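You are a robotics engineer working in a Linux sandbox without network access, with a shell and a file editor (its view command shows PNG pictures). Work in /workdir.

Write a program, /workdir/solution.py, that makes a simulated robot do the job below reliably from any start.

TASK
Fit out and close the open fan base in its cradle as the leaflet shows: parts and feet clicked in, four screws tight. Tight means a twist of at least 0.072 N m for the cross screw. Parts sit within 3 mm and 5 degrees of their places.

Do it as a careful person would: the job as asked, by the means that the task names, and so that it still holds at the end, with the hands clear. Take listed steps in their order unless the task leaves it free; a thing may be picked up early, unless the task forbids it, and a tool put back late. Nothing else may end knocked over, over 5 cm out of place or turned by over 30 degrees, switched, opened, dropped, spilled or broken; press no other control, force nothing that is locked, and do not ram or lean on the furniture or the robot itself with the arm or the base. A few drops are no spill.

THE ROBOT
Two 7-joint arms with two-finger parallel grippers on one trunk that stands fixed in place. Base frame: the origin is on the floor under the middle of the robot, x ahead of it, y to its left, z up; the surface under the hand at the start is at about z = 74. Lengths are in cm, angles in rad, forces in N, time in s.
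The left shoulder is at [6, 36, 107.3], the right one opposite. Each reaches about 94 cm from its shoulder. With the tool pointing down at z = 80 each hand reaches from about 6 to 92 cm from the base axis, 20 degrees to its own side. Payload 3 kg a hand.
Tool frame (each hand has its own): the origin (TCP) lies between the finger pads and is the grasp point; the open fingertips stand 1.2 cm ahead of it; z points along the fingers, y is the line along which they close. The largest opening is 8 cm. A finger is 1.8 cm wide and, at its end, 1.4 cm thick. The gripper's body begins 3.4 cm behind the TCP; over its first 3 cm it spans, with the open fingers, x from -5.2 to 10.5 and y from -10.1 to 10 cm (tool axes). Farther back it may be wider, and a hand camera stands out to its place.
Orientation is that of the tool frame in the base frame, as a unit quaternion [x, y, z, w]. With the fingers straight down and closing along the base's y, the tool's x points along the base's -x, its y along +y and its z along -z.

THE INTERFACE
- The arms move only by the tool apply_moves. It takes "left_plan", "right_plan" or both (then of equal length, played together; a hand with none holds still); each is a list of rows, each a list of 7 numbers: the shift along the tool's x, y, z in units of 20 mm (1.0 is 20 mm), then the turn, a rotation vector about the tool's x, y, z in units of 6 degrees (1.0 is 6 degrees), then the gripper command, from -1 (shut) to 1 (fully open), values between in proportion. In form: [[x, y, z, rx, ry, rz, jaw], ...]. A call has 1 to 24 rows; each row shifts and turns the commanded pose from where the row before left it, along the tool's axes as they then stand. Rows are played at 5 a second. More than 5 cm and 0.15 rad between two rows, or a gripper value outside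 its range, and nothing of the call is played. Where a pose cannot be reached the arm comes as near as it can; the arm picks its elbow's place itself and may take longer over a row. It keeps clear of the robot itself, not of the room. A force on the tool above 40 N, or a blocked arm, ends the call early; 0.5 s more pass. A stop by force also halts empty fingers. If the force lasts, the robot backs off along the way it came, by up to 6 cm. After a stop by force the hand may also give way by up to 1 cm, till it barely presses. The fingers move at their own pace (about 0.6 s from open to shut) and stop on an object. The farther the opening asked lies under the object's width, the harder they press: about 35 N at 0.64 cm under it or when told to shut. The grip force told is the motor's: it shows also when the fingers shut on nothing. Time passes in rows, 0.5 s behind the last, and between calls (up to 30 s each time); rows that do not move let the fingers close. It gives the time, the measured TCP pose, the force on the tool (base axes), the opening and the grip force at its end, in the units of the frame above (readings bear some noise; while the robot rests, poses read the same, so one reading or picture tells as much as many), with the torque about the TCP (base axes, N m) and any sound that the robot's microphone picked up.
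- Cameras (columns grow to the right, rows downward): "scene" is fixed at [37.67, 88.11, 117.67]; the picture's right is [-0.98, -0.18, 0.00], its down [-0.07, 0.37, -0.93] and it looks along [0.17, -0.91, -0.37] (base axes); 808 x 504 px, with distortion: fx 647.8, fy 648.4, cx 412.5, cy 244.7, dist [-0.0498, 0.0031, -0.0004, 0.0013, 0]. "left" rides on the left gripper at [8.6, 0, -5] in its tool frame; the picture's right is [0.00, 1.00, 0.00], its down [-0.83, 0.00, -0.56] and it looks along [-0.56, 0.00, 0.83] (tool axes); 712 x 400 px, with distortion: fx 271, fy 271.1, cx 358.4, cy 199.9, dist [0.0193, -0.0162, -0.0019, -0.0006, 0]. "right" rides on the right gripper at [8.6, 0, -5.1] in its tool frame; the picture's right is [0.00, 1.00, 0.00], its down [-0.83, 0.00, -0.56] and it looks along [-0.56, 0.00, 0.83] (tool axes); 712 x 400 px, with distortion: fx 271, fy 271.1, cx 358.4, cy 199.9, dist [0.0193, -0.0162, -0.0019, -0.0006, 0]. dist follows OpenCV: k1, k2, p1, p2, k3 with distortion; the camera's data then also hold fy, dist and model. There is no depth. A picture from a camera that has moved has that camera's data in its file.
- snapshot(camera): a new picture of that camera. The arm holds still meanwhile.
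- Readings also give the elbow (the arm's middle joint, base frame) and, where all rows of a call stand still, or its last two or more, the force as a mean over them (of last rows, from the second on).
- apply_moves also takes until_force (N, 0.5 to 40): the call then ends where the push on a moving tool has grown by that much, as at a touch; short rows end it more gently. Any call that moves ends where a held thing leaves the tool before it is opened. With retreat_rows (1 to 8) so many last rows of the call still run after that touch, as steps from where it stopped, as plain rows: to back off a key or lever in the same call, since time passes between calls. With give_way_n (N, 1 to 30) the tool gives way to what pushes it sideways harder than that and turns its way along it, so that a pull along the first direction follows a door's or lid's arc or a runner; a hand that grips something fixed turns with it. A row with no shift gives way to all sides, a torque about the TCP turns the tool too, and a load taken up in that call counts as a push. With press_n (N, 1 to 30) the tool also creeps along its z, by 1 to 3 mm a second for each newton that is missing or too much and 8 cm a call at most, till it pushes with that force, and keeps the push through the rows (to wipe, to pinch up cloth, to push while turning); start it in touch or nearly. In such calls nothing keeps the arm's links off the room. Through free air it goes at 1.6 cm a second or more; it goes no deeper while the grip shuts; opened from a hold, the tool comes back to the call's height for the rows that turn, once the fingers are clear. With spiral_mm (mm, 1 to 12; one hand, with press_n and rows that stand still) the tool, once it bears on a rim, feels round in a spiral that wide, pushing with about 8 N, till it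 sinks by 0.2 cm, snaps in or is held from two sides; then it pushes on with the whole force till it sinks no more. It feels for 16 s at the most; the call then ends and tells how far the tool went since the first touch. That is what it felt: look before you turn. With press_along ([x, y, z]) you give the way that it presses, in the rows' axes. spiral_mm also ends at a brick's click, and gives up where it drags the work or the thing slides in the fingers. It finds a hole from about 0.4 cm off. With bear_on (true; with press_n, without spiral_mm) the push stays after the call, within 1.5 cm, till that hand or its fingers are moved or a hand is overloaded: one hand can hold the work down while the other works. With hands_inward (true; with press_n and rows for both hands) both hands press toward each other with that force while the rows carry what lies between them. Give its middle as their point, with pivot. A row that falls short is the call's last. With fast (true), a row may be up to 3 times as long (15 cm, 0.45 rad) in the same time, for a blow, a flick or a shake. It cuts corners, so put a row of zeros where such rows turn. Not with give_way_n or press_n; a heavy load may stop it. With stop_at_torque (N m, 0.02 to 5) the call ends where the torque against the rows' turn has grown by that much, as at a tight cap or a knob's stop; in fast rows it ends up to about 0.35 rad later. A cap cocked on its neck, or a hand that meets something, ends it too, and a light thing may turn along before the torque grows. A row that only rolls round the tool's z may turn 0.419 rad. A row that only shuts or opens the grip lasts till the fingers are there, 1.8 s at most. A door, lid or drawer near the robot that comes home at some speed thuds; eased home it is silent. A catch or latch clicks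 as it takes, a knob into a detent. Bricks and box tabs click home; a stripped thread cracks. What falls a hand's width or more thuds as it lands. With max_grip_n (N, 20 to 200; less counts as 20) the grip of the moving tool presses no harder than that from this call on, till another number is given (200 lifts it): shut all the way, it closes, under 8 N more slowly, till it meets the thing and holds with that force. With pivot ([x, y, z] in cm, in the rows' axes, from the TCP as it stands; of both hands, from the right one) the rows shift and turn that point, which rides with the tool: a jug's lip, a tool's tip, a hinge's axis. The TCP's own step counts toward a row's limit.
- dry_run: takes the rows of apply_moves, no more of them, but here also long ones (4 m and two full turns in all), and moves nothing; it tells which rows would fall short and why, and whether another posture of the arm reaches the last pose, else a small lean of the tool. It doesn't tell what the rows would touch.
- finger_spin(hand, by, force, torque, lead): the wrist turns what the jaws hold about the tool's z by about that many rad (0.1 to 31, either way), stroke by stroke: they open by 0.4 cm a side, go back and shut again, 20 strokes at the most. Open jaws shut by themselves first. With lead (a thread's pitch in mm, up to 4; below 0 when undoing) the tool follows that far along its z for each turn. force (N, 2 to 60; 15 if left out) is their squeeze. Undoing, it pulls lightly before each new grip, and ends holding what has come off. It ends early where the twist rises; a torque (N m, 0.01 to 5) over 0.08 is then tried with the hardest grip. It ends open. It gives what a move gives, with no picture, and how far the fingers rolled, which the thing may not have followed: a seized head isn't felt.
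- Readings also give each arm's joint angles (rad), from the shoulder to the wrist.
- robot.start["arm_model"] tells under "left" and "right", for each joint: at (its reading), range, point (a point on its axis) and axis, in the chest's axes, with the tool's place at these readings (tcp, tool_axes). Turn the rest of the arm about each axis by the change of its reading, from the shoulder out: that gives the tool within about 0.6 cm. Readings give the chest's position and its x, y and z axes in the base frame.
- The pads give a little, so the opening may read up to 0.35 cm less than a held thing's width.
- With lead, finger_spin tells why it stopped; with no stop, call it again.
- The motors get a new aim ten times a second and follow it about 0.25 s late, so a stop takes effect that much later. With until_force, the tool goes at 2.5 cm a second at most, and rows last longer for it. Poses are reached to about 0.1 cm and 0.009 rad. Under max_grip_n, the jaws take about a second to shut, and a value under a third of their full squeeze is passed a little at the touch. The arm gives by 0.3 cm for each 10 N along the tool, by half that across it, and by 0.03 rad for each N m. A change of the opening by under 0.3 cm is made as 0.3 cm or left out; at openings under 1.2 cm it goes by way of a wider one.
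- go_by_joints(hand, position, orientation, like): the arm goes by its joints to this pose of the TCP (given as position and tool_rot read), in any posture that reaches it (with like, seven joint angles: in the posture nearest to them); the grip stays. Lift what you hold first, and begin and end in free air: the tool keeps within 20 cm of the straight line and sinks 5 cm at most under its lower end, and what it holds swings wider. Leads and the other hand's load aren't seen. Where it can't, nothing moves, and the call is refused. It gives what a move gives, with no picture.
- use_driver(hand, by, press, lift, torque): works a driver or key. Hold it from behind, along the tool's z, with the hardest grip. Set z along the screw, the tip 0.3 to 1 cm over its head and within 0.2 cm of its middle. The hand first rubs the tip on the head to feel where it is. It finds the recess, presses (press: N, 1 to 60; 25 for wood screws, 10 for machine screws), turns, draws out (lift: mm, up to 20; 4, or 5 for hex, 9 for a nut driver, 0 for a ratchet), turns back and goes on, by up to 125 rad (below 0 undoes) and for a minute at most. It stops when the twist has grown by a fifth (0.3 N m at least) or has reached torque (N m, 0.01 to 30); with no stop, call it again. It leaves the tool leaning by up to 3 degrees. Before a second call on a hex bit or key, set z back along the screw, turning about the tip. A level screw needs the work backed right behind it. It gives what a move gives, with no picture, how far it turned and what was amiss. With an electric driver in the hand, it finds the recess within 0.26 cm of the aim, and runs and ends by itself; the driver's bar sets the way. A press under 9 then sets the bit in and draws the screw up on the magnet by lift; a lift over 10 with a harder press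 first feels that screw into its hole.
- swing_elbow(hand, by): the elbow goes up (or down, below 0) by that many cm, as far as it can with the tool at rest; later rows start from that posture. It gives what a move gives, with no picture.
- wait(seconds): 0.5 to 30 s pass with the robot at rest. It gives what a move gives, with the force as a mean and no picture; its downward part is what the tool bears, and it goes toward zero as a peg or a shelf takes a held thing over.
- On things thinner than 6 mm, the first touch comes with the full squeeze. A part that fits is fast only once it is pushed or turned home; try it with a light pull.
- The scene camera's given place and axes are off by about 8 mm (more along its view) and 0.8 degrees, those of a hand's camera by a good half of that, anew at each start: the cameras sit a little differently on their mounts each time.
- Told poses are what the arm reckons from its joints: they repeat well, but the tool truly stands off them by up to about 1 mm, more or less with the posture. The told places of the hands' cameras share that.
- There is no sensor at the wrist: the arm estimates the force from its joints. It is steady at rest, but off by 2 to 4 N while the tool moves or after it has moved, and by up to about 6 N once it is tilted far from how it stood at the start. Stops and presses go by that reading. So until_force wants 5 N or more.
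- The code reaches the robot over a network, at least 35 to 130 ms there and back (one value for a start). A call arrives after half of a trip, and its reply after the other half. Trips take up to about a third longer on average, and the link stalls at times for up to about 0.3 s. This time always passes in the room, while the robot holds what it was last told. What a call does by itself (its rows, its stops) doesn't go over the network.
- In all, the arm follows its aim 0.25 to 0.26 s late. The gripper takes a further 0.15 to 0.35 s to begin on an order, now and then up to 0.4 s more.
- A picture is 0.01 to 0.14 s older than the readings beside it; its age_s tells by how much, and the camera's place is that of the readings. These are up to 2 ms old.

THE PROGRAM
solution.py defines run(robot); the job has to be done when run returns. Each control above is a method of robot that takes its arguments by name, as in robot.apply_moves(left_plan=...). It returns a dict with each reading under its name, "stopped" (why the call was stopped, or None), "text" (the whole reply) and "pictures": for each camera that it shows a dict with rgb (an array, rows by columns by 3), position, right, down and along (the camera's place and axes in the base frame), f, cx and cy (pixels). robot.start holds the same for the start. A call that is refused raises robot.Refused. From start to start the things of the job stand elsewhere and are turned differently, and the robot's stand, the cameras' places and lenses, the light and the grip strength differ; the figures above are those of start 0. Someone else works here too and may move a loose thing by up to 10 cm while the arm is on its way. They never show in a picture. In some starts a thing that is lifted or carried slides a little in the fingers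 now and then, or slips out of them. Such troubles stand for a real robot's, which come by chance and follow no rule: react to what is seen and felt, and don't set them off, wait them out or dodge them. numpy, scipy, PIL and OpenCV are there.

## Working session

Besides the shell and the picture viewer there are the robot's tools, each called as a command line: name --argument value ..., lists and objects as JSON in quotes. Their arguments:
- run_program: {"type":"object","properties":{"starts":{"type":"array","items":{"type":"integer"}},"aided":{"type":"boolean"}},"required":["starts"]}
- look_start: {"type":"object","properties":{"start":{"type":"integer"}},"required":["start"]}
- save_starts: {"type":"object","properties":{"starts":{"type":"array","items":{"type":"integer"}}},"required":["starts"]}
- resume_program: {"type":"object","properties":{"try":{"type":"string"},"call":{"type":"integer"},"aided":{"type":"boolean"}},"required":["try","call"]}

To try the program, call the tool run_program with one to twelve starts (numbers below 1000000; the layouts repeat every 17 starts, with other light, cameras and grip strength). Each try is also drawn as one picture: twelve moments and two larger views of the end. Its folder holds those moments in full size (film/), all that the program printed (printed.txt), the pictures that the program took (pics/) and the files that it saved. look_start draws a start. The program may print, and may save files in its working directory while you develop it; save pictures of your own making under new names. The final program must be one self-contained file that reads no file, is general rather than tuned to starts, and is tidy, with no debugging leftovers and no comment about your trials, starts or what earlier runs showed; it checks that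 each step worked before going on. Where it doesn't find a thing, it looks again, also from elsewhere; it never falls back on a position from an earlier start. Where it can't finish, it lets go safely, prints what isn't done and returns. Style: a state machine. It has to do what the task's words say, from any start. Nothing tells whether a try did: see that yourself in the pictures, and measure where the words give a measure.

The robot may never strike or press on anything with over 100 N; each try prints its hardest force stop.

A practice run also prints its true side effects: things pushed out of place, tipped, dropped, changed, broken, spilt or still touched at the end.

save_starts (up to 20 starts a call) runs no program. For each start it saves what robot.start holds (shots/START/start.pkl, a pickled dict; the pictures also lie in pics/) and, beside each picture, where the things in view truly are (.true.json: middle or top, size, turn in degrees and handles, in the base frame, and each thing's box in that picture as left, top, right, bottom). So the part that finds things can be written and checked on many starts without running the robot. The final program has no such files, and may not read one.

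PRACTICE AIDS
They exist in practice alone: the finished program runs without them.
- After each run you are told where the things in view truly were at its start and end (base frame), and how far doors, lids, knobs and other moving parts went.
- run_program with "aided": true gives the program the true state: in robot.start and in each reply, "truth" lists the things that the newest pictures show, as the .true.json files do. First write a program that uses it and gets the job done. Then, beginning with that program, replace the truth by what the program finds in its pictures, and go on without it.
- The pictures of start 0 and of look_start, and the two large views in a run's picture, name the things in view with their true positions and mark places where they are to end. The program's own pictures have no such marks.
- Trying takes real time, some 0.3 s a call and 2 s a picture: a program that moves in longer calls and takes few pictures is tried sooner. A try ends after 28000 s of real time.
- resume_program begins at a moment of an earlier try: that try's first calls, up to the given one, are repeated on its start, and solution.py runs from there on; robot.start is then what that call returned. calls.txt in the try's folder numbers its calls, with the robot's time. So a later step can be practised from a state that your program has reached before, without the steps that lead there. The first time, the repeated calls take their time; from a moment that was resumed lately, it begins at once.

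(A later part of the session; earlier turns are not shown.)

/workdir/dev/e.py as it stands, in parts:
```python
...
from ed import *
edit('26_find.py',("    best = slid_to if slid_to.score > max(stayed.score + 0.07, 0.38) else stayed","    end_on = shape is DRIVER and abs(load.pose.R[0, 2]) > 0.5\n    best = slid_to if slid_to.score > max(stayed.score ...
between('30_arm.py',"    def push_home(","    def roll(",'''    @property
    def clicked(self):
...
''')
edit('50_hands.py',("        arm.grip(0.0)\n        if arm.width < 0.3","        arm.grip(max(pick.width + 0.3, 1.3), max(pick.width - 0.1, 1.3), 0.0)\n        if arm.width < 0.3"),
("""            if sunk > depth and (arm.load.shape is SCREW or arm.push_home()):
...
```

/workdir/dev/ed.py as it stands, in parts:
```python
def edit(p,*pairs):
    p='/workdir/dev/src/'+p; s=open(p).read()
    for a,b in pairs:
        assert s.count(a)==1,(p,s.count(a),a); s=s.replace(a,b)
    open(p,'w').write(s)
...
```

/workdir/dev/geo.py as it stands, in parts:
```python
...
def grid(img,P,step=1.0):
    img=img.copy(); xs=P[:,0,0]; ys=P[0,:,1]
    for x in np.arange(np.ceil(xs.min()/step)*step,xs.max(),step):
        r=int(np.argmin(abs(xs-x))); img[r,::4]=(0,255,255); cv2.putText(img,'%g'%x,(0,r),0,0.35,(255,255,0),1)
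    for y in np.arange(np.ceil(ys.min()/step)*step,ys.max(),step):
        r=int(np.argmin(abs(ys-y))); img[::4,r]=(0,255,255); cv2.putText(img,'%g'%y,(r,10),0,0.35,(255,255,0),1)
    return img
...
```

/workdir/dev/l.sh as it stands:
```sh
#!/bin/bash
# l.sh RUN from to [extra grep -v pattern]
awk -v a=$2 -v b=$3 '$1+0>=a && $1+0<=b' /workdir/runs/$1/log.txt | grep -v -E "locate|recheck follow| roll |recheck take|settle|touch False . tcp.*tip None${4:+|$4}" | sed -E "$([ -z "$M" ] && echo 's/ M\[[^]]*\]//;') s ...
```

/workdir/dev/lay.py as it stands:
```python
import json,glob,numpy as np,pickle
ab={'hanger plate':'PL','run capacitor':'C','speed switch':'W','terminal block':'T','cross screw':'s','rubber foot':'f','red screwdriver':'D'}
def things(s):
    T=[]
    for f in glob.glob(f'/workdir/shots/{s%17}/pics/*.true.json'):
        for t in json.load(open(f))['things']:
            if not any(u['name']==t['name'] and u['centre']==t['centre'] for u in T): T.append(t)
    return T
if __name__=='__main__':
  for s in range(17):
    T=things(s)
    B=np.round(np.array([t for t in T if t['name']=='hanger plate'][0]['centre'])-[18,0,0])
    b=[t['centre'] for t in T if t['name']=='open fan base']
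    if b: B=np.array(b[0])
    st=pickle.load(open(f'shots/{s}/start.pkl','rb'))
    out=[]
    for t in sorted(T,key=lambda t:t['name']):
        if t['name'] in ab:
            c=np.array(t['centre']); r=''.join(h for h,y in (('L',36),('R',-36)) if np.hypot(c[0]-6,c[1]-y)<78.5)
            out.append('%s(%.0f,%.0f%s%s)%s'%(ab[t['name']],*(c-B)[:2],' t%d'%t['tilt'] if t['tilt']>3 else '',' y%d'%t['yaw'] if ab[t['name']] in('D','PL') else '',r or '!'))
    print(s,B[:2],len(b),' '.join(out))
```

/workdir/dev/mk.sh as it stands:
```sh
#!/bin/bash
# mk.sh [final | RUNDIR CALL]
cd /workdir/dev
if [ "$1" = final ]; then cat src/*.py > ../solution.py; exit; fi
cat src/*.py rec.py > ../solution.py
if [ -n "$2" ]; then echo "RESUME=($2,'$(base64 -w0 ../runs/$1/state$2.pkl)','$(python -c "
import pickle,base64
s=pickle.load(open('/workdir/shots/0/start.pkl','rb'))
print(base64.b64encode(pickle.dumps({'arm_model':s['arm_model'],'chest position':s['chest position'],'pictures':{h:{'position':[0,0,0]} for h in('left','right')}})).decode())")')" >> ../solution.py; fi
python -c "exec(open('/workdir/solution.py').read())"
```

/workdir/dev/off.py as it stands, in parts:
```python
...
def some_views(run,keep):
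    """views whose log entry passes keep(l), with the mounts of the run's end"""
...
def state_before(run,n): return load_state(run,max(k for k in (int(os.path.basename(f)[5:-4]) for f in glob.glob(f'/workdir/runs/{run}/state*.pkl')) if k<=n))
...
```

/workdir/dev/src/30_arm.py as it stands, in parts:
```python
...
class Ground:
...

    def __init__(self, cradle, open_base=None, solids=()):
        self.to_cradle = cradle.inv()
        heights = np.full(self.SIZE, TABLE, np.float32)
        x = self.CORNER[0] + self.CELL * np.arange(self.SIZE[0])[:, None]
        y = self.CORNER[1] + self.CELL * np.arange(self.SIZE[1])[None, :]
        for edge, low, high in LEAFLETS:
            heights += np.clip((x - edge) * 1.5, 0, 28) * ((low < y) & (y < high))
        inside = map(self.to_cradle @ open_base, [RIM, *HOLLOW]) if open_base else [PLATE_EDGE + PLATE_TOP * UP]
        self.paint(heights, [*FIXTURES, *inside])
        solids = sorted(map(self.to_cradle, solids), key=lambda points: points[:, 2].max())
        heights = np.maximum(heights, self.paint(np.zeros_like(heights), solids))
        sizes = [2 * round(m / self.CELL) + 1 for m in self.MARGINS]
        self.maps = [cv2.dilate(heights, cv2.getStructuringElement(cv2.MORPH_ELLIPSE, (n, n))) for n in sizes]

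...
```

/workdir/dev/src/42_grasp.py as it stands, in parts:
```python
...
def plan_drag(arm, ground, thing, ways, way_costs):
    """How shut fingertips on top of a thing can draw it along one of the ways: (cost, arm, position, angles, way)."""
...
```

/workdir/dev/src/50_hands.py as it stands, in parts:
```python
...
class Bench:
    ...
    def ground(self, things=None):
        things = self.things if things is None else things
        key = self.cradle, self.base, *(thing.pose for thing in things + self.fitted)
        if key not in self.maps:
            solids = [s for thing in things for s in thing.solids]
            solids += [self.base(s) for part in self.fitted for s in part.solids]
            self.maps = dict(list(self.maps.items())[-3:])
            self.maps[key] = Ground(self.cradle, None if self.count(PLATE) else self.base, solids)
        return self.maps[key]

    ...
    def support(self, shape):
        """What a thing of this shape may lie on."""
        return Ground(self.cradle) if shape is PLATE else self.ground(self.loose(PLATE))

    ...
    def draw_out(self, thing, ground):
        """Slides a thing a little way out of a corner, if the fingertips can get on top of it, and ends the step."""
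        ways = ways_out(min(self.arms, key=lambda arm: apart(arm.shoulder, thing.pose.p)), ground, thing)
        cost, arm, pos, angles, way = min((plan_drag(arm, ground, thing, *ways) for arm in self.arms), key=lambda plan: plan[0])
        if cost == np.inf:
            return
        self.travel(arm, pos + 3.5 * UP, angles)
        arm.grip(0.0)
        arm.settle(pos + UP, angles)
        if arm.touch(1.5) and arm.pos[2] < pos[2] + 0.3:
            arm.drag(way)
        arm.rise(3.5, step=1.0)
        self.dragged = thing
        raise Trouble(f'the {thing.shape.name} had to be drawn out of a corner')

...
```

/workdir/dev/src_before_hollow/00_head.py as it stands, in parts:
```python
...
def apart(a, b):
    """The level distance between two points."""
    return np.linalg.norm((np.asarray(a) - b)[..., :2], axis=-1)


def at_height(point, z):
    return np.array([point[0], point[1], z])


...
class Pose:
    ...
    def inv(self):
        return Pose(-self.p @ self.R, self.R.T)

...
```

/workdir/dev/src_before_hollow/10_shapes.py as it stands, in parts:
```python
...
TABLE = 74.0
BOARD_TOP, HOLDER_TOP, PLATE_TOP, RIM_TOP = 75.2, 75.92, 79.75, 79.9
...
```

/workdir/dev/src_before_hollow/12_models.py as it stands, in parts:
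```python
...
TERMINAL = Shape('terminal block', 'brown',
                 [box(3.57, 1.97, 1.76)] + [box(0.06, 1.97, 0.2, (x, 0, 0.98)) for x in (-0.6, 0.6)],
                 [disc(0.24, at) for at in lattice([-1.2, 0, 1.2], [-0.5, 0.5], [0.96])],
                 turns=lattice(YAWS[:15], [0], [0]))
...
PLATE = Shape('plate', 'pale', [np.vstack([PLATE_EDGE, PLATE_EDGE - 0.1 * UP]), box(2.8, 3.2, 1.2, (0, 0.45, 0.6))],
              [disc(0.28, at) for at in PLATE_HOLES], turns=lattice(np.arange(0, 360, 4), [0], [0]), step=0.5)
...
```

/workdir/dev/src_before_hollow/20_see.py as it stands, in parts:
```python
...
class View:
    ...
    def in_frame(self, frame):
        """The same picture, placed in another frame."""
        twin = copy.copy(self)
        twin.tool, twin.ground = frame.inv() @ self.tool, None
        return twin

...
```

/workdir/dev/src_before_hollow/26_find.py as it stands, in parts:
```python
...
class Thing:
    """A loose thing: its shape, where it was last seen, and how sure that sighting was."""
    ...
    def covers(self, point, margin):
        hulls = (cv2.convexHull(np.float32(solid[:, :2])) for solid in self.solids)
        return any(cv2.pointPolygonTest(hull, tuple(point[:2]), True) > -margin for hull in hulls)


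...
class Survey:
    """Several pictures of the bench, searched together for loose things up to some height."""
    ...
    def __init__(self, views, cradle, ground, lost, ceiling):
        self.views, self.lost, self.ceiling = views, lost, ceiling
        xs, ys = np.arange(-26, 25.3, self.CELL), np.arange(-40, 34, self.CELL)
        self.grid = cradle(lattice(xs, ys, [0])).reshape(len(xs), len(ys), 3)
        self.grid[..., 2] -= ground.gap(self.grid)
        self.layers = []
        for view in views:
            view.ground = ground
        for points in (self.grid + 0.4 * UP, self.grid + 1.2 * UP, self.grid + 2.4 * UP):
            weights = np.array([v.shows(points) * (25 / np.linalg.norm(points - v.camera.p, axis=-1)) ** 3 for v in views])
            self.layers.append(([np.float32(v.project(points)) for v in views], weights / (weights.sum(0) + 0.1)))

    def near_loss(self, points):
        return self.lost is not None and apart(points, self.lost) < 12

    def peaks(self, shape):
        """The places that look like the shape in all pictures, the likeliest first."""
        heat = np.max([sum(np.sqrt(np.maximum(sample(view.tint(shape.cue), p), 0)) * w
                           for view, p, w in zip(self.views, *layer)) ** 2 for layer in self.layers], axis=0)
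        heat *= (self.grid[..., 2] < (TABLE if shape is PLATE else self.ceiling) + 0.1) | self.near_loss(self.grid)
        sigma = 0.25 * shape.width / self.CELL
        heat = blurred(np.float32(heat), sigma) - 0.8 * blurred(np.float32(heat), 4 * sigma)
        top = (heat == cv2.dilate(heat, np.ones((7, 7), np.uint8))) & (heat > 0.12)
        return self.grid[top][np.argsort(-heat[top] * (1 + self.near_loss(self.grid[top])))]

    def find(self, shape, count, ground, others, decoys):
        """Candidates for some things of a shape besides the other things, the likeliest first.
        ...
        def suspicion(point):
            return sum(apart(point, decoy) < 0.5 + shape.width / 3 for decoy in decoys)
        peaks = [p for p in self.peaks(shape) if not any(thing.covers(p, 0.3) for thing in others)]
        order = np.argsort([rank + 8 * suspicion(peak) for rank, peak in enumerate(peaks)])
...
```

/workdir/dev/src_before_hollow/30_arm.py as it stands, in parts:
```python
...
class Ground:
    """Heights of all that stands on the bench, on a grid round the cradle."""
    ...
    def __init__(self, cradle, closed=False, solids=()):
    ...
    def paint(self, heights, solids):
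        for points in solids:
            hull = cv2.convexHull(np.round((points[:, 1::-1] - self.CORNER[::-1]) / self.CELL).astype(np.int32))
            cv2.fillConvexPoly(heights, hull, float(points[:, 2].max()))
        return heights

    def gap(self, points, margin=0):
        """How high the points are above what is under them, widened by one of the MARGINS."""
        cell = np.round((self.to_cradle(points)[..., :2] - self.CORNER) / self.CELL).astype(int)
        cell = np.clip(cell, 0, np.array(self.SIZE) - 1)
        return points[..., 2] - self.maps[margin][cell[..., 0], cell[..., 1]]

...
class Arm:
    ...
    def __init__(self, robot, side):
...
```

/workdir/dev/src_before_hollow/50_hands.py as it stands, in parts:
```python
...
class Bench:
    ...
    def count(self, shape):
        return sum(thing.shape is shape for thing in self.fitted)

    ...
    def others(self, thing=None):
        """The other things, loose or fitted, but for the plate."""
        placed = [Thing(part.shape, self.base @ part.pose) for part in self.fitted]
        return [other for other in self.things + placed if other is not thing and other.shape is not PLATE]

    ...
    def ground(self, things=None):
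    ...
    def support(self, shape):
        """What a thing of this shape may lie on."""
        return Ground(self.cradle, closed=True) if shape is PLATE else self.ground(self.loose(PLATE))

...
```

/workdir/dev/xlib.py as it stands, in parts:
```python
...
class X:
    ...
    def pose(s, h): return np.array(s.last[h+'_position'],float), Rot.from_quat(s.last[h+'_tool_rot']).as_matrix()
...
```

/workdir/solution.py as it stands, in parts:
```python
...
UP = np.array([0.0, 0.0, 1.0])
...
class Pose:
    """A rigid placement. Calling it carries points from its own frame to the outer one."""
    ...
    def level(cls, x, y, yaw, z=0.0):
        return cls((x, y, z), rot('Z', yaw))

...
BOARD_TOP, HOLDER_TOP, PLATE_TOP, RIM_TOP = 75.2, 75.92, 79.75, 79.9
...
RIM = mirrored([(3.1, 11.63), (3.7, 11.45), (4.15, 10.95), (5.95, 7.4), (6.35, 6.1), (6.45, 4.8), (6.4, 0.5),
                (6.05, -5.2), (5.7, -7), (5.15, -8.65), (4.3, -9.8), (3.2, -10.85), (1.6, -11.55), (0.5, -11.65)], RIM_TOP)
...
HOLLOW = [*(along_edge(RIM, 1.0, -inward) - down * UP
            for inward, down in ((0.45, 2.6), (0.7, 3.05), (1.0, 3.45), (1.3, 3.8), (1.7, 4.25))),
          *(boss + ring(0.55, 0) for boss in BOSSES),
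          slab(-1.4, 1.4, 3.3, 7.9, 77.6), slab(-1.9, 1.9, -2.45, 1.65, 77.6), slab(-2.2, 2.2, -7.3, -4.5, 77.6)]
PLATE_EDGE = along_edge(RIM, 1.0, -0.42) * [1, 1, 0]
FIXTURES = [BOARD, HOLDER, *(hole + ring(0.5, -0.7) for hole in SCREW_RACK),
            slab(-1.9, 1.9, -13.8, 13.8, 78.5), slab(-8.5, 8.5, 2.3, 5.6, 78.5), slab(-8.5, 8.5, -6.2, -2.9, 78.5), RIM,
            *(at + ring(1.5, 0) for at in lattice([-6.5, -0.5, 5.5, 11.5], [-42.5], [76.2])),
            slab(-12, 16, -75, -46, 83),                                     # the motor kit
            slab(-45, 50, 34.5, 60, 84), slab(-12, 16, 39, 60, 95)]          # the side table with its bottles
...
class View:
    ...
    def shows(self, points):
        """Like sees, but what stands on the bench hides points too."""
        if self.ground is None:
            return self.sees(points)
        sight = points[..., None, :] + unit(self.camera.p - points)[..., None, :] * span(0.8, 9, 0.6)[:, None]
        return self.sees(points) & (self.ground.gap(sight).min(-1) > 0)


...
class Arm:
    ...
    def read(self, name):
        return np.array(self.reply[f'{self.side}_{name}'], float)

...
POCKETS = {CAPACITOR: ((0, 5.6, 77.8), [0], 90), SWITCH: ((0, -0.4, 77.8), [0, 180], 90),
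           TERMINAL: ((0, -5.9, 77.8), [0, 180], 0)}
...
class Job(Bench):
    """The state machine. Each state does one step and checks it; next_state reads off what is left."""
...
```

```bash
cd /workdir/dev; grep -n "brown" src/20_see.py; cat > t97.py <<'E'
from off import *
for run,a,b,true in (('051_start1',311,323,(49.5,-24.9)),('051_start1',401,442,(49.5,-24.9)),('051_start1',471,512,(49.5,-24.9)),('051_start3',271,283,(72.4,-8.8)),('051_start3',330,371,(72.4,-8.8)),('051_start9',453,465,(61,-8.8)),('051_start16',286,299,(55.9,-3.6)),('051_start16',348,389,(55.9,-3.6))):
    J=state_before(run,a+1); V=list(some_views(run,lambda l:a<l['n']<=b).values())
    V=[v.in_frame(J.arms[v.arm.side=='right'].cradle@J.cradle.inv()) for v in V]
    S=Survey(V,J.cradle,J.ground([]),J.lost,RIM_TOP); P=S.peaks(TERMINAL); d=apart(P,np.r_[true,0])
    print(run,len(V),'lost',J.lost,'n',len(P),'rank',np.flatnonzero(d<2.2),d.min().round(1),J.cradle.inv()(np.r_[true,0]))
    print('  ',J.cradle.inv()(P).round(1).tolist())
    del V,S
E
ulimit -v 3000000; timeout 550 python t97.py
```

```text
87:                    'brown': lambda: ramp(u, -0.1, -0.2) * ramp(v, 0.12, 0.2) * ramp(v, 0.65, 0.5),
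180:               (np.vstack([along_edge(BOARD, 2.5, -0.6), along_edge(HOLDER, 2.5, -0.6)]), 'brown'),
051_start1 6 lost [ 58.24 -15.19  84.19] n 23 rank [10] 0.5 [ -9.5  -15.88   0.  ]
   [[6.1, -11.2, 75.2], [-6.5, -10.0, 75.2], [-7.7, 0.8, 75.2], [-7.4, -4.3, 78.5], [7.3, -4.3, 78.5], [0.7, -13.0, 78.5], [7.6, 2.9, 78.5], [5.8, 11.6, 75.2], [-5.6, -22.0, 75.9], [6.4, -21.4, 75.9], [-9.8, -16.3, 74.0], [6.4, -19.3, 75.2], [1.3, -29.8, 74.0], [-2.0, -22.3, 75.9], [-13.1, 29.3, 74.0], [2.8, 32.6, 74.0], [13.9, 32.6, 74.0], [-7.7, 11.9, 75.2], [0.4, 12.5, 78.5], [-4.1, 31.7, 74.0], [4.9, -40.0, 74.0], [-6.5, -31.6, 74.0], [-18.8, 29.3, 74.0]]
051_start1 18 lost [51.26 -8.67 76.45] n 26 rank [21] 0.3 [ -9.52 -15.98   0.  ]
   [[-6.5, 11.0, 75.2], [-6.8, -10.0, 75.2], [-7.4, -4.6, 78.5], [-7.7, 1.1, 75.2], [-7.7, 4.1, 78.5], [6.4, 11.0, 75.2], [6.7, -10.0, 75.2], [-5.6, -22.0, 75.9], [6.1, -22.0, 75.9], [7.3, -4.3, 78.5], [0.7, 33.8, 74.0], [-3.2, 33.8, 74.0], [-22.1, 32.3, 74.0], [7.3, -1.6, 75.2], [-0.2, 12.5, 78.5], [12.7, 33.8, 74.0], [17.2, 33.8, 74.0], [7.6, 4.1, 78.5], [5.5, 33.8, 74.0], [1.6, -29.8, 74.0], [0.1, -12.7, 78.5], [-9.8, -16.0, 74.0], [-6.5, -31.3, 74.0], [25.0, 33.8, 74.0], [-10.7, 33.8, 74.0], [4.9, -40.0, 74.0]]
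051_start1 18 lost [51.26 -8.67 76.45] n 28 rank [17] 0.0 [ -9.52 -15.98   0.  ]
   [[-6.8, 10.4, 75.2], [-5.9, -11.2, 75.2], [-7.7, -4.0, 78.5], [-7.7, 4.4, 78.5], [-8.0, 1.1, 75.2], [6.7, 10.4, 75.2], [6.1, -22.0, 75.9], [7.0, -10.6, 75.2], [7.3, -4.3, 78.5], [-5.6, -19.6, 75.2], [-5.9, -21.7, 75.9], [10.3, 33.8, 74.0], [14.8, 33.8, 74.0], [7.6, 4.4, 78.5], [20.2, 33.8, 74.0], [7.6, 0.2, 75.2], [-0.2, 12.5, 78.5], [-9.5, -16.0, 74.0], [-1.4, -22.3, 75.9], [-21.8, 32.0, 74.0], [-1.1, -19.0, 75.9], [4.0, 33.8, 74.0], [-0.8, -12.7, 78.5], [-9.2, 33.8, 74.0], [1.6, -29.8, 74.0], [-15.5, 33.8, 74.0], [-3.2, 33.8, 74.0], [-6.5, -31.6, 74.0]]
051_start3 6 lost [59.75 -4.88 84.34] n 18 rank [6] 0.3 [13.39 -9.78  0.  ]
   [[-6.8, -9.7, 75.2], [6.4, -10.9, 75.2], [7.9, 0.8, 75.2], [-7.4, -4.6, 78.5], [7.3, -4.0, 78.5], [0.1, -12.4, 78.5], [13.6, -10.0, 74.0], [-0.2, 12.5, 78.5], [-4.4, 12.2, 75.2], [-5.6, -21.7, 75.9], [5.8, -29.8, 74.0], [6.1, -21.7, 75.9], [-7.7, 6.2, 75.2], [6.1, -19.3, 75.2], [-1.1, -33.7, 74.0], [22.6, 33.8, 74.0], [7.0, 12.8, 75.2], [0.1, 7.7, 77.6]]
051_start3 18 lost [59.75 -4.88 84.34] n 23 rank [14] 0.1 [13.39 -9.81  0.  ]
   [[-6.5, -10.3, 75.2], [6.4, -10.6, 75.2], [7.3, -4.3, 78.5], [-7.4, -4.6, 78.5], [-7.7, -1.9, 75.2], [7.6, 3.8, 78.5], [7.6, 1.1, 75.2], [-5.9, 11.6, 75.2], [5.8, 11.6, 75.2], [-5.3, -22.0, 75.9], [6.1, -22.0, 75.9], [1.3, 33.8, 74.0], [-22.4, 32.3, 74.0], [0.1, 12.5, 78.5], [13.3, -9.7, 74.0], [-4.1, 33.8, 74.0], [12.7, 33.8, 74.0], [19.9, 33.8, 74.0], [6.1, -29.8, 74.0], [25.0, 33.8, 74.0], [-1.1, -33.7, 74.0], [-12.8, 33.8, 74.0], [4.3, -40.0, 74.0]]
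051_start9 6 lost [ 64.62 -10.12  79.86] n 18 rank [14] 0.8 [-3.08 -4.78  0.  ]
   [[7.3, -4.6, 78.5], [-7.4, -4.3, 78.5], [7.6, 0.5, 75.2], [-6.8, -9.1, 75.2], [4.9, -12.1, 75.2], [0.4, -12.4, 78.5], [-5.6, 11.9, 75.2], [-7.7, 2.6, 78.5], [-5.6, -22.0, 75.9], [-5.6, -19.3, 75.2], [-0.2, 12.5, 78.5], [6.1, -19.9, 75.9], [-5.9, -31.9, 74.0], [6.7, 11.9, 75.2], [-3.2, -4.0, 75.7], [2.2, -31.9, 74.0], [21.1, 33.8, 74.0], [4.0, -40.0, 74.0]]
051_start16 6 lost [59.62 -4.82 83.16] n 25 rank [6] 0.2 [-3.08 -4.62  0.  ]
   [[6.1, -11.2, 75.2], [-6.5, -10.6, 75.2], [7.6, 0.8, 75.2], [7.6, -4.3, 78.5], [7.6, 3.5, 78.5], [-7.4, -4.9, 78.5], [-2.9, -4.6, 75.7], [-7.7, -2.2, 75.2], [-5.6, -22.0, 75.9], [5.5, 11.9, 75.2], [6.1, -21.7, 75.9], [-4.1, 12.5, 75.2], [-0.2, 12.5, 78.5], [2.8, 32.6, 74.0], [-7.4, 4.1, 78.5], [13.9, 32.6, 74.0], [-11.9, 29.6, 74.0], [23.5, 33.8, 74.0], [5.2, -30.7, 74.0], [-12.8, 33.8, 74.0], [-3.5, 31.7, 74.0], [-2.3, -27.7, 74.0], [3.7, -40.0, 74.0], [-17.0, 29.6, 74.0], [-20.6, 32.0, 74.0]]
051_start16 18 lost [59.62 -4.82 83.16] n 24 rank [7] 0.2 [-3.08 -4.62  0.  ]
   [[6.4, -10.6, 75.2], [-6.5, -10.3, 75.2], [7.3, -4.3, 78.5], [-7.4, -4.6, 78.5], [-7.7, -1.9, 75.2], [7.6, 3.8, 78.5], [7.6, 1.1, 75.2], [-2.9, -4.6, 75.7], [-6.5, 11.0, 75.2], [5.8, 11.6, 75.2], [-5.6, -22.0, 75.9], [6.1, -22.0, 75.9], [1.6, 33.8, 74.0], [-22.1, 32.6, 74.0], [-7.7, 4.4, 78.5], [12.7, 33.8, 74.0], [0.1, 12.5, 78.5], [6.4, 33.8, 74.0], [19.6, 33.8, 74.0], [-3.2, 33.8, 74.0], [25.0, 33.8, 74.0], [5.2, -30.7, 74.0], [-2.3, -27.7, 74.0], [4.3, -40.0, 74.0]]
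```

```bash
cd /workdir/dev; python - <<'E'
import sys; sys.path.insert(0,'/workdir/dev'); from ed import *
edit('26_find.py',("        self.views, self.lost, self.ceiling = views, lost, ceiling\n","        self.views, self.cradle, self.lost, self.ceiling = views, cradle, lost, ceiling\n"),
('''    def peaks(self, shape):''','''    def blends_in(self, shape, point):
        """The terminal block has the colour of the cradle, the holder and the side table."""
        wooden = self.views[0].ground.gap(at_height(point, TABLE)) < -1 or self.cradle.inv()(point)[1] > 29
        return shape is TERMINAL and wooden and not Thing(PLATE, self.cradle).covers(point, 0)

    def peaks(self, shape):'''),
('''        return self.grid[top][np.argsort(-heat[top] * (1 + self.near_loss(self.grid[top])))]
''','''        peaks = self.grid[top]
        weights = (1 + self.near_loss(peaks)) / (1 + 4 * np.array([self.blends_in(shape, peak) for peak in peaks]))
        return peaks[np.argsort(-heat[top] * weights)]
'''),
('''shape.width / 3 for decoy in decoys)
''','''shape.width / 3 for decoy in decoys) + self.blends_in(shape, point)
'''))
edit('50_hands.py',('''        cost, arm, pos, angles, way = min((plan_drag(arm, ground, thing, *ways) for arm in self.arms), key=lambda plan: plan[0])
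''','''        plans = [plan_drag(arm, ground, thing, *ways) for arm in self.arms]
        cost, arm, pos, angles, way = min(plans, key=lambda plan: plan[0])
'''))
E
cat > t97.py <<'E'
from off import *
for run,a,b,true in (('051_start1',311,323,(49.5,-24.9)),('051_start1',401,442,(49.5,-24.9)),('051_start3',271,283,(72.4,-8.8)),('051_start9',453,465,(61,-8.8)),('051_start16',286,299,(55.9,-3.6)),('051_start16',2,33,(43.5,15.7))):
    J=state_before(run,a+1 if a>2 else 75); V=list(some_views(run,lambda l:a<l['n']<=b).values())
    V=[v.in_frame(J.arms[v.arm.side=='right'].cradle@J.cradle.inv()) for v in V]
    S=Survey(V,J.cradle,J.ground([]),J.lost if a>2 else None,RIM_TOP); P=S.peaks(TERMINAL); d=apart(P,np.r_[true,0])
    F=S.find(TERMINAL,1,J.support(TERMINAL),[t for t in J.others() if t.shape is not TERMINAL],[])
    print(run,len(V),'rank',np.flatnonzero(d<2.2),true,[(round(float(t.score),2),t.pose.p.round(1).tolist()) for t in F[:5]])
    del V,S
E
ulimit -v 3000000; timeout 550 python t97.py; cd ..; dev/l.sh 051_start9 0 160 | grep -E "found screw|inspect screw|TROUBLE|STATE" | cut -c1-250
```

```text
051_start1 6 rank [0] (49.5, -24.9) [(0.39, [49.4, -25.0, 75.0]), (0.23, [66.2, -21.2, 76.1]), (0.21, [52.6, -20.1, 76.1])]
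051_start1 18 rank [1] (49.5, -24.9) [(0.39, [49.4, -24.8, 75.0]), (0.22, [51.9, 1.3, 76.1]), (0.2, [52.0, -19.8, 76.0])]
051_start3 6 rank [0] (72.4, -8.8) [(0.39, [72.4, -8.9, 75.0]), (0.24, [52.1, -9.9, 76.0]), (0.21, [66.4, -10.3, 76.1])]
051_start9 6 rank [1] (61, -8.8) [(0.65, [61.0, -8.8, 76.6])]
051_start16 6 rank [0] (55.9, -3.6) [(0.33, [56.6, -3.5, 78.4]), (0.22, [64.6, -10.6, 76.1]), (0.21, [52.2, -9.7, 76.1]), (0.2, [63.9, -40.1, 74.9])]
051_start16 12 rank [0] (43.5, 15.7) [(0.68, [43.4, 15.8, 74.9])]
0 STATE find_cradle cpu 1
2 STATE search cpu 1
33 found screwdriver 1 [(0.65, [66.7, -37.0, 75.2])]
43 found screw 4 [(0.59, [53.7, 5.0, 74.8]), (0.43, [75.4, -8.5, 74.7]), (0.39, [80.2, -14.9, 74.8]), (0.26, [57.0, 9.0, 75.4]), (0.22, [71.1, 9.0, 75.5]), (0.22, [66.5, 
50 inspect screw True [75.34 -8.49 74.84] r[0.1 0. 0.] tilt 0
56 inspect screw True [80.09 -14.87 74.89] r[-2.2 0. 0.] tilt 0
62 inspect screw False [56.95 8.97 75.43] r[3.4 0. 80.] tilt 80
78 inspect screw False [71.14 8.96 75.46] r[-9.8 0. 80.6] tilt 81
94 inspect screw False [66.53 -10.91 75.98] r[-93.2 -0. 79.9] tilt 80
100 inspect screw False [57.3 -16.99 75.44] r[-155.2 0. 80.3] tilt 80
106 inspect screw False [67.22 -9.46 75.98] r[-16.6 0. 79.9] tilt 80
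112 inspect screw False [71.1 -16.49 76.] r[-0.4 -0.8 179.7] tilt 179
112 TROUBLE not found: screw ['r tcp [77.16 -12.78 80.56] tip None F[0.3 -1.6 1.] w8.01']
113 STATE search cpu 38
141 found screw 1 [(0.36, [82.3, 5.4, 74.9]), (0.22, [62.4, -12.6, 76.4]), (0.2, [66.8, -7.8, 76.0])]
147 inspect screw True [82.22 5.4 74.84] r[-1. 0. 0.] tilt 0
147 STATE fit_part cpu 46
```

```bash
cd /workdir/dev; python - <<'E'
import sys; sys.path.insert(0,'/workdir/dev'); from ed import *
edit('26_find.py',("self.views, self.cradle, self.lost, self.ceiling = views, cradle, lost, ceiling","self.views, self.cradle, self.ground, self.lost, self.ceiling = views, cradle, ground, lost, ceiling"),
("self.views[0].ground.gap","self.ground.gap"))
E
cd ..; dev/mk.sh final; python dev/lint.py; dev/mk.sh; cat >> solution.py <<'E'
MODE='drop'; LATE=True; SEED=7; CHANCE={'capacitor':0,'switch':0,'terminal block':0,'plate':0,'screw':1,'screwdriver':0}
_ns=Job.next_step; Job.next_step=lambda s:(None,None) if s.screws==['down']*4 else _ns(s)
_run=Job.run
def _r(J):
    J.screws=['out']*4
    for sh in list(POCKETS): del POCKETS[sh]
    _run(J)
Job.run=_r
E
python -c "exec(open('/workdir/solution.py').read())"
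```

```text
2194 lines; long: []
```

run_program --starts '[2,5,11,14]' --aided true

```text
start 2: the program ran to its end; ended at 692 s after 421 calls; force stops 0; side effects: none; picture: runs/052_start2/film.png
truly, at the start (base frame, cm): hanger plate middle [81.3, -12.5, 74.6], turned -92.0 degrees; run capacitor middle [64.3, 16.6, 74.9], turned -148.0 degrees; speed switch middle [73.8, 12.9, 75.0], turned 49.0 degrees; terminal block middle [60.6, 10.4, 74.9], turned 172.0 degrees; cross screw middle [76.4, -32.9, 74.8], turned -115.0 degrees; cross screw middle [72.3, 2.4, 76.0], turned -77.0 degrees; cross screw middle [50.5, -33.6, 74.8], turned -147.0 degrees; cross screw middle [83.0, -17.4, 74.9], turned 166.0 degrees; rubber foot middle [51.1, -28.9, 75.0], turned -49.0 degrees; rubber foot middle [51.6, -4.5, 75.0], turned -175.0 degrees; rubber foot middle [83.7, -28.3, 75.0], turned -76.0 degrees; open fan base middle [64.0, -9.0, 77.5], turned -90.0 degrees; felt ring middle [57.5, -51.5, 74.7], turned -90.0 degrees; solder tube middle [66.0, 32.4, 87.2], turned -90.0 degrees; sleeve bush middle [63.5, -51.5, 74.7], turned -90.0 degrees; studded end shield middle [60.0, -62.0, 78.1], turned -84.0 degrees
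truly, at the end (base frame, cm): hanger plate middle [64.1, -8.9, 80.3], turned -91.0 degrees; run capacitor middle [64.3, 16.6, 74.9], turned -148.0 degrees; speed switch middle [73.8, 12.9, 75.0], turned 49.0 degrees; terminal block middle [60.6, 10.4, 74.9], turned 172.0 degrees; cross screw middle [61.7, 1.3, 79.9], turned -115.0 degrees; cross screw middle [66.7, 1.2, 79.9], turned -72.0 degrees; cross screw middle [66.0, -18.3, 79.9], turned 157.0 degrees; cross screw middle [62.0, -18.2, 79.9], turned -72.0 degrees; rubber foot middle [51.1, -28.9, 75.0], turned -49.0 degrees; rubber foot middle [51.6, -4.5, 75.0], turned -175.0 degrees; rubber foot middle [83.7, -28.3, 75.0], turned -76.0 degrees; checked towel middle [46.1, 59.5, 83.6], its own corners [[32.0, 41.7, 83.6], [60.0, 41.8, 83.6], [59.3, 77.2, 83.6], [32.4, 77.4, 83.6]], 99% lying open; oil bottle middle [66.0, 52.8, 89.0], turned -90.0 degrees; round capacitor middle [66.0, 46.0, 86.9], turned -90.0 degrees; copper wire reel middle [66.0, 59.1, 86.0], turned -90.0 degrees; fuse tube middle [66.0, 39.2, 86.2], turned -90.0 degrees
make_room: dropped screw
set_screw: dropped screw
set_screw: dropped screw
set_screw: dropped screw
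set_screw: the screw had to be drawn out of a corner
Not done: a screw is down, not tight; a screw is down, not tight; a screw is down, not tight; a screw is down, not tight; a foot is not in; a foot is not in; a foot is not in
END 5 ['down', 'down', 'down', 'down'] t 690

start 5: the program ran to its end; ended at 1021 s after 640 calls; force stops 0; side effects: none; picture: runs/052_start5/film.png
truly, at the start (base frame, cm): hanger plate middle [76.8, -8.3, 74.6], turned -92.0 degrees; run capacitor middle [62.1, 16.6, 74.9], turned 33.0 degrees; speed switch middle [78.0, 16.7, 75.0], turned -148.0 degrees; terminal block middle [58.8, 9.2, 74.9], turned 33.0 degrees; cross screw middle [44.7, -25.1, 74.8], turned -79.0 degrees; cross screw middle [79.7, -8.5, 74.9], turned -109.0 degrees; cross screw middle [48.2, -14.7, 74.8], turned -127.0 degrees; cross screw middle [70.4, -24.0, 74.8], turned -48.0 degrees; rubber foot middle [44.5, -6.6, 75.0], turned 71.0 degrees; rubber foot middle [47.7, -28.9, 75.0], turned -126.0 degrees; rubber foot middle [76.8, -16.6, 75.1], turned 58.0 degrees; solder tube middle [61.0, 32.4, 87.2], turned -90.0 degrees; open fan base middle [59.0, -9.0, 77.5], turned -90.0 degrees; fuse tube middle [61.0, 39.2, 86.2], turned -90.0 degrees; felt ring middle [52.5, -51.5, 74.7], turned -90.0 degrees; red screwdriver middle [66.7, -42.4, 75.5], turned -23.0 degrees
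truly, at the end (base frame, cm): hanger plate middle [59.0, -8.9, 80.3], turned -90.0 degrees; run capacitor middle [62.1, 16.6, 74.9], turned 33.0 degrees; speed switch middle [78.0, 16.7, 75.0], turned -148.0 degrees; terminal block middle [58.8, 9.2, 74.9], turned 33.0 degrees; cross screw middle [61.0, -18.3, 79.9], turned -156.0 degrees; cross screw middle [56.4, 1.1, 79.9], turned -124.0 degrees; cross screw middle [57.0, -18.3, 79.9], turned -20.0 degrees; cross screw middle [61.4, 1.2, 79.9], turned 92.0 degrees; rubber foot middle [44.5, -6.6, 75.0], turned 71.0 degrees; rubber foot middle [47.7, -28.9, 75.0], turned -126.0 degrees; rubber foot middle [44.0, 5.9, 75.0], turned 60.0 degrees; checked towel middle [41.1, 59.5, 83.6], its own corners [[27.1, 41.6, 83.6], [55.0, 41.8, 83.6], [54.4, 77.2, 83.6], [27.4, 77.3, 83.6]], 99% lying open; oil bottle middle [61.0, 52.8, 89.0], turned -90.0 degrees; round capacitor middle [61.0, 46.0, 86.9], turned -90.0 degrees; copper wire reel middle [61.0, 59.1, 86.0], turned -90.0 degrees; fuse tube middle [61.0, 39.2, 86.2], turned -90.0 degrees
make_room: dropped screw
set_screw: dropped screw
set_screw: dropped screw
set_screw: the fingers met something on their way to the screw
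set_screw: dropped screw
Not done: a screw is down, not tight; a screw is down, not tight; a screw is down, not tight; a screw is down, not tight; a foot is not in; a foot is not in; a foot is not in
END 5 ['down', 'down', 'down', 'down'] t 1020

start 11: the program ran to its end; ended at 756 s after 478 calls; force stops 0; side effects: none; picture: runs/052_start11/film.png
truly, at the start (base frame, cm): hanger plate middle [82.3, 11.4, 74.6], turned -89.0 degrees; run capacitor middle [49.7, 9.5, 74.9], turned -60.0 degrees; speed switch middle [63.2, 31.8, 75.0], turned 169.0 degrees; terminal block middle [51.3, 30.3, 74.9], turned 113.0 degrees; cross screw middle [76.4, 10.7, 74.9], turned -48.0 degrees; cross screw middle [48.2, -5.0, 74.8], turned 36.0 degrees; cross screw middle [53.8, -9.0, 74.8], turned -122.0 degrees; cross screw middle [87.0, 7.4, 74.9], turned -128.0 degrees; rubber foot middle [63.4, -16.8, 74.9], turned -102.0 degrees; rubber foot middle [79.3, 7.1, 75.1], turned 52.0 degrees; rubber foot middle [81.4, -9.2, 75.0], turned 72.0 degrees; open fan base middle [64.0, 11.0, 77.5], turned -90.0 degrees; solder tube middle [66.0, 52.4, 87.2], turned -90.0 degrees; red screwdriver middle [68.9, -22.5, 75.5], turned -20.0 degrees; felt ring middle [57.5, -31.5, 74.7], turned -90.0 degrees; sleeve bush middle [63.5, -31.5, 74.7], turned -90.0 degrees
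truly, at the end (base frame, cm): hanger plate middle [64.0, 10.8, 80.3], turned -90.0 degrees; run capacitor middle [49.7, 9.5, 74.9], turned -60.0 degrees; speed switch middle [63.2, 31.8, 75.0], turned 169.0 degrees; terminal block middle [51.3, 30.3, 74.9], turned 113.0 degrees; cross screw middle [62.0, 1.5, 79.9], turned -74.0 degrees; cross screw middle [61.6, 21.0, 79.9], turned 40.0 degrees; cross screw middle [66.0, 1.4, 79.9], turned -119.0 degrees; cross screw middle [66.6, 20.9, 79.9], turned -104.0 degrees; rubber foot middle [63.4, -16.8, 74.9], turned -102.0 degrees; rubber foot middle [43.0, -10.0, 75.0], turned 53.0 degrees; rubber foot middle [81.4, -9.2, 75.0], turned 72.0 degrees; solder tube middle [66.0, 52.4, 87.2], turned -90.0 degrees; fuse tube middle [66.0, 59.2, 86.2], turned -90.0 degrees; round capacitor middle [66.0, 66.0, 86.9], turned -90.0 degrees; checked towel middle [46.1, 79.5, 83.6], its own corners [[32.0, 61.7, 83.6], [60.0, 61.8, 83.6], [59.3, 97.2, 83.6], [32.4, 97.4, 83.6]], 99% lying open; studded end shield middle [60.0, -42.0, 78.1], turned -84.0 degrees
make_room: dropped screw
set_screw: dropped screw
set_screw: dropped screw
set_screw: dropped screw
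Not done: a screw is down, not tight; a screw is down, not tight; a screw is down, not tight; a screw is down, not tight; a foot is not in; a foot is not in; a foot is not in
END 5 ['down', 'down', 'down', 'down'] t 755

start 14: the program ran to its end; ended at 1009 s after 639 calls; force stops 0; side effects: none; picture: runs/052_start14/film.png
truly, at the start (base frame, cm): hanger plate middle [77.2, 1.0, 74.6], turned -88.0 degrees; run capacitor middle [43.2, 4.0, 74.9], turned -126.0 degrees; speed switch middle [71.0, 22.3, 75.0], turned 174.0 degrees; terminal block middle [63.5, 28.0, 74.9], turned -179.0 degrees; cross screw middle [48.4, 9.5, 74.8], turned -80.0 degrees; cross screw middle [75.1, -21.6, 74.8], turned 124.0 degrees; cross screw middle [79.2, -5.1, 74.9], turned 79.0 degrees; cross screw middle [44.0, -14.3, 74.8], turned -24.0 degrees; rubber foot middle [73.8, -8.6, 75.1], turned 57.0 degrees; rubber foot middle [68.9, -17.0, 75.0], turned -72.0 degrees; rubber foot middle [69.7, -22.1, 75.0], turned 49.0 degrees; solder tube middle [61.0, 42.4, 87.2], turned -90.0 degrees; red screwdriver middle [62.7, -31.6, 75.5], turned -20.0 degrees; sleeve bush middle [58.5, -41.5, 74.7], turned -90.0 degrees; felt ring middle [52.5, -41.5, 74.7], turned -90.0 degrees; shaft spacer middle [64.5, -41.5, 74.6], turned -90.0 degrees
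truly, at the end (base frame, cm): hanger plate middle [58.9, 0.9, 80.3], turned -89.0 degrees; run capacitor middle [43.2, 4.0, 74.9], turned -126.0 degrees; speed switch middle [71.0, 22.3, 75.0], turned 174.0 degrees; cross screw middle [61.3, 11.1, 79.9], turned 116.0 degrees; cross screw middle [57.0, -8.5, 79.9], turned -91.0 degrees; cross screw middle [61.0, -8.4, 79.9], turned -81.0 degrees; rubber foot middle [41.0, 13.1, 75.0], turned 61.0 degrees; rubber foot middle [68.9, -17.0, 75.0], turned -72.0 degrees; rubber foot middle [69.7, -22.1, 75.0], turned 49.0 degrees; checked towel middle [41.1, 69.5, 83.6], its own corners [[27.0, 51.7, 83.6], [55.0, 51.8, 83.6], [54.3, 87.2, 83.6], [27.4, 87.4, 83.6]], 99% lying open; fuse tube middle [61.0, 49.2, 86.2], turned -90.0 degrees; solder tube middle [61.0, 42.4, 87.2], turned -90.0 degrees; round capacitor middle [61.0, 56.0, 86.9], turned -90.0 degrees; oil bottle middle [61.0, 62.8, 89.0], turned -90.0 degrees; studded end shield middle [55.0, -52.0, 78.1], turned -84.0 degrees; copper wire reel middle [61.0, 69.1, 86.0], turned -90.0 degrees
make_room: dropped screw
set_screw: dropped screw
set_screw: dropped screw
set_screw: the fingers met something on their way to the screw
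set_screw: the fingers met something on their way to the screw
set_screw: the fingers met something on their way to the screw
set_screw: the screw had to be drawn out of a corner
set_screw: dropped screw
Not done: a screw is down, not tight; a screw is down, not tight; a screw is down, not tight; a screw is down, not tight; a foot is not in; a foot is not in; a foot is not in
END 5 ['down', 'down', 'down', 'down'] t 1008
```

```bash
cd /workdir; for s in 2 5 14; do echo "== $s"; dev/l.sh 052_start$s 0 900 | grep -E -B4 "TROUBLE the (fingers|screw had)" | grep -v "STATE\|elbow\|plan_racking\|fill_hole None" | cut -c1-190; done; dev/l.sh 052_start14 0 900 | grep -A8 "TROUBLE the screw had"
```

```text
== 2
332 plan shift None
339 touch True r tcp [70.66 -17.3 77.96] tip None F[-1.3 0.1 1.2] w0.00
341 TROUBLE the screw had to be drawn out of a corner ['r tcp [70.93 -17.87 81.05] tip None F[-0.4 0.7 -2.2] w0.00']
== 5
278 plan shift r cost 26.1 lean None spin 0 pick [67.21 -0.74 76.74] [200. 0. 6.] open 1.5 hold [-1.01 -0.16 1.21] -> [38. 12. 74.] [15. 0. 0.] tilt 81
285 touch True r tcp [67.23 -0.6 77.16] tip None F[3. 2.3 2.1] w1.52
285 TROUBLE the fingers met something on their way to the screw ['r tcp [67.23 -0.6 77.16] tip None F[3. 2.3 2.1] w1.52']
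== 14
289 plan shift l cost 12.6 lean None spin 0 pick [66.09 9.53 76.9] [-145. 8. 0.] open 2.0 hold [-0.85 0.2 1.01] -> [41. -5. 74.] [-225. 8. 0.] tilt 0
296 touch True l tcp [66.16 9.6 77.23] tip None F[1. 1.6 0.9] w2.00
296 TROUBLE the fingers met something on their way to the screw ['l tcp [66.16 9.6 77.23] tip None F[1. 1.6 0.9] w2.00']
--
309 plan shift l cost 15.7 lean None spin 0 pick [66.18 9.45 77.02] [-150. 0. 0.] open 1.8 hold [-1. 0.2 1.05] -> [41. -11. 74.] [-150. 0. 0.] tilt 0
316 touch True l tcp [66.07 9.53 77.63] tip None F[-0.4 0.2 1.8] w1.75
316 TROUBLE the fingers met something on their way to the screw ['l tcp [66.07 9.53 77.63] tip None F[-0.4 0.2 1.8] w1.75']
--
329 plan shift l cost 18.6 lean None spin 0 pick [66.19 9.44 77.02] [-150. 0. 0.] open 1.8 hold [-1. 0.2 1.03] -> [41. -11. 74.] [-150. 0. 0.] tilt 0
336 touch True l tcp [66.14 9.6 77.5] tip None F[0.5 3.5 1.9] w1.70
336 TROUBLE the fingers met something on their way to the screw ['l tcp [66.14 9.6 77.5] tip None F[0.5 3.5 1.9] w1.70']
--
349 plan shift l cost 21.5 lean None spin 0 pick [66.12 9.54 76.9] [-145. 8. 0.] open 2.0 hold [-0.85 0.2 1.] -> [41. -5. 74.] [-225. 8. 0.] tilt 0
356 touch True l tcp [66. 8.98 77.97] tip None F[2.5 -1.4 1.2] w0.00
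358 TROUBLE the screw had to be drawn out of a corner ['l tcp [66.58 9.26 81.09] tip None F[-1. -2.3 -0.3] w0.00']
358 TROUBLE the screw had to be drawn out of a corner ['l tcp [66.58 9.26 81.09] tip None F[-1. -2.3 -0.3] w0.00']
360 STATE set_screw cpu 153
366 inspect screw True [66.18 9.12 75.56] r[117. 0. 80.1] tilt 80
366 plan fill_hole None
366 plan plan_racking l cost 29.1 lean -66 spin 90 pick [66.87 9.47 76.67] [-153. 14. 0.] open 1.4 hold [-0.48 -0. 1.26] -> [53.6 -18.2 75.7] [-165. -66. 0.] tilt 0
375 took screw 0.78 [-0.55 -0. 1.3] z[66. -0.]
378 touch True l tcp [53.3 -19.88 77.8] tip [54.22 -19.64 75.96] F[-0.2 -0.2 1.4] w0.78
380 recheck <genexpr> [380] screw 0.64 d [0.04 0.05 -0.] [-0.92 0.05 -1.08] r[-90. -0.1 0.1]
380 recheck <genexpr> [380] screw 0.64 d [0.04 0.05 -0.] [-0.92 0.05 -1.08] r[-90. -0.1 0.1]
```

```bash
cd /workdir/dev; python - <<'E'
import sys; sys.path.insert(0,'/workdir/dev'); from ed import *
edit('30_arm.py',("    def __init__(self, cradle, open_base=None, solids=()):","    def __init__(self, cradle, base, closed, solids=()):"),
("""        inside = map(self.to_cradle @ open_base, [RIM, *HOLLOW]) if open_base else [PLATE_EDGE + PLATE_TOP * UP]
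        self.paint(heights, [*FIXTURES, *inside])
""","""        inside = [PLATE_EDGE + PLATE_TOP * UP] if closed else HOLLOW
        self.paint(heights, [*FIXTURES, *map(self.to_cradle @ base, [RIM, *inside])])
"""))
edit('50_hands.py',("Ground(self.cradle, None if self.count(PLATE) else self.base, solids)","Ground(self.cradle, self.base, self.count(PLATE), solids)"),
("Ground(self.cradle) if","Ground(self.cradle, self.base, closed=True) if"))
E
cd ..; dev/mk.sh final; python dev/lint.py; cp solution.py dev/final_b.py; sed -n 1,52p solution.py; grep -n -i "trial\|start [0-9]\|debug\|pickle\|open(\|imwrite\|truth" solution.py; python -c "
import importlib.util as u
s=u.spec_from_file_location('s','solution.py'); m=u.module_from_spec(s); s.loader.exec_module(m)
c=m.Pose.level(59,1,0); print(m.Ground(c,c,True).gap(c([0,0,80])), m.Ground(c,c,False).gap(c([3.5,0,80])))"
```

```text
2194 lines; long: []
"""Fits out and closes the fan base: three parts, the plate, four screws, three feet.

Lengths are in cm and angles in degrees. The file has five layers: the shapes of the things,
seeing, moving, planning, and the state machine that does the job.
"""
import collections
import contextlib
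import copy

import cv2
import numpy as np
from scipy.optimize import least_squares
from scipy.spatial import ConvexHull
from scipy.spatial.transform import Rotation

# ---------------------------------------------------------------------------------- geometry

UP = np.array([0.0, 0.0, 1.0])


def unit(v):
    return v / np.maximum(np.linalg.norm(v, axis=-1, keepdims=True), 1e-9)


def dot(a, b):
    return np.sum(a * b, axis=-1)


def wrap(angle, period=360.0):
    return (angle + period / 2) % period - period / 2


def heading(v):
    return np.degrees(np.arctan2(v[..., 1], v[..., 0]))


def apart(a, b):
    """The level distance between two points."""
    return np.linalg.norm((np.asarray(a) - b)[..., :2], axis=-1)


def at_height(point, z):
    return np.array([point[0], point[1], z])


def rot(axes, *angles):
    return Rotation.from_euler(axes, angles, degrees=True).as_matrix().reshape(3, 3)


def ring(radius, z, count=32):
    a = np.arange(count) * 2 * np.pi / count
    return np.c_[radius * np.cos(a), radius * np.sin(a), np.full(count, z)]
0.25 4.349998474121094
```

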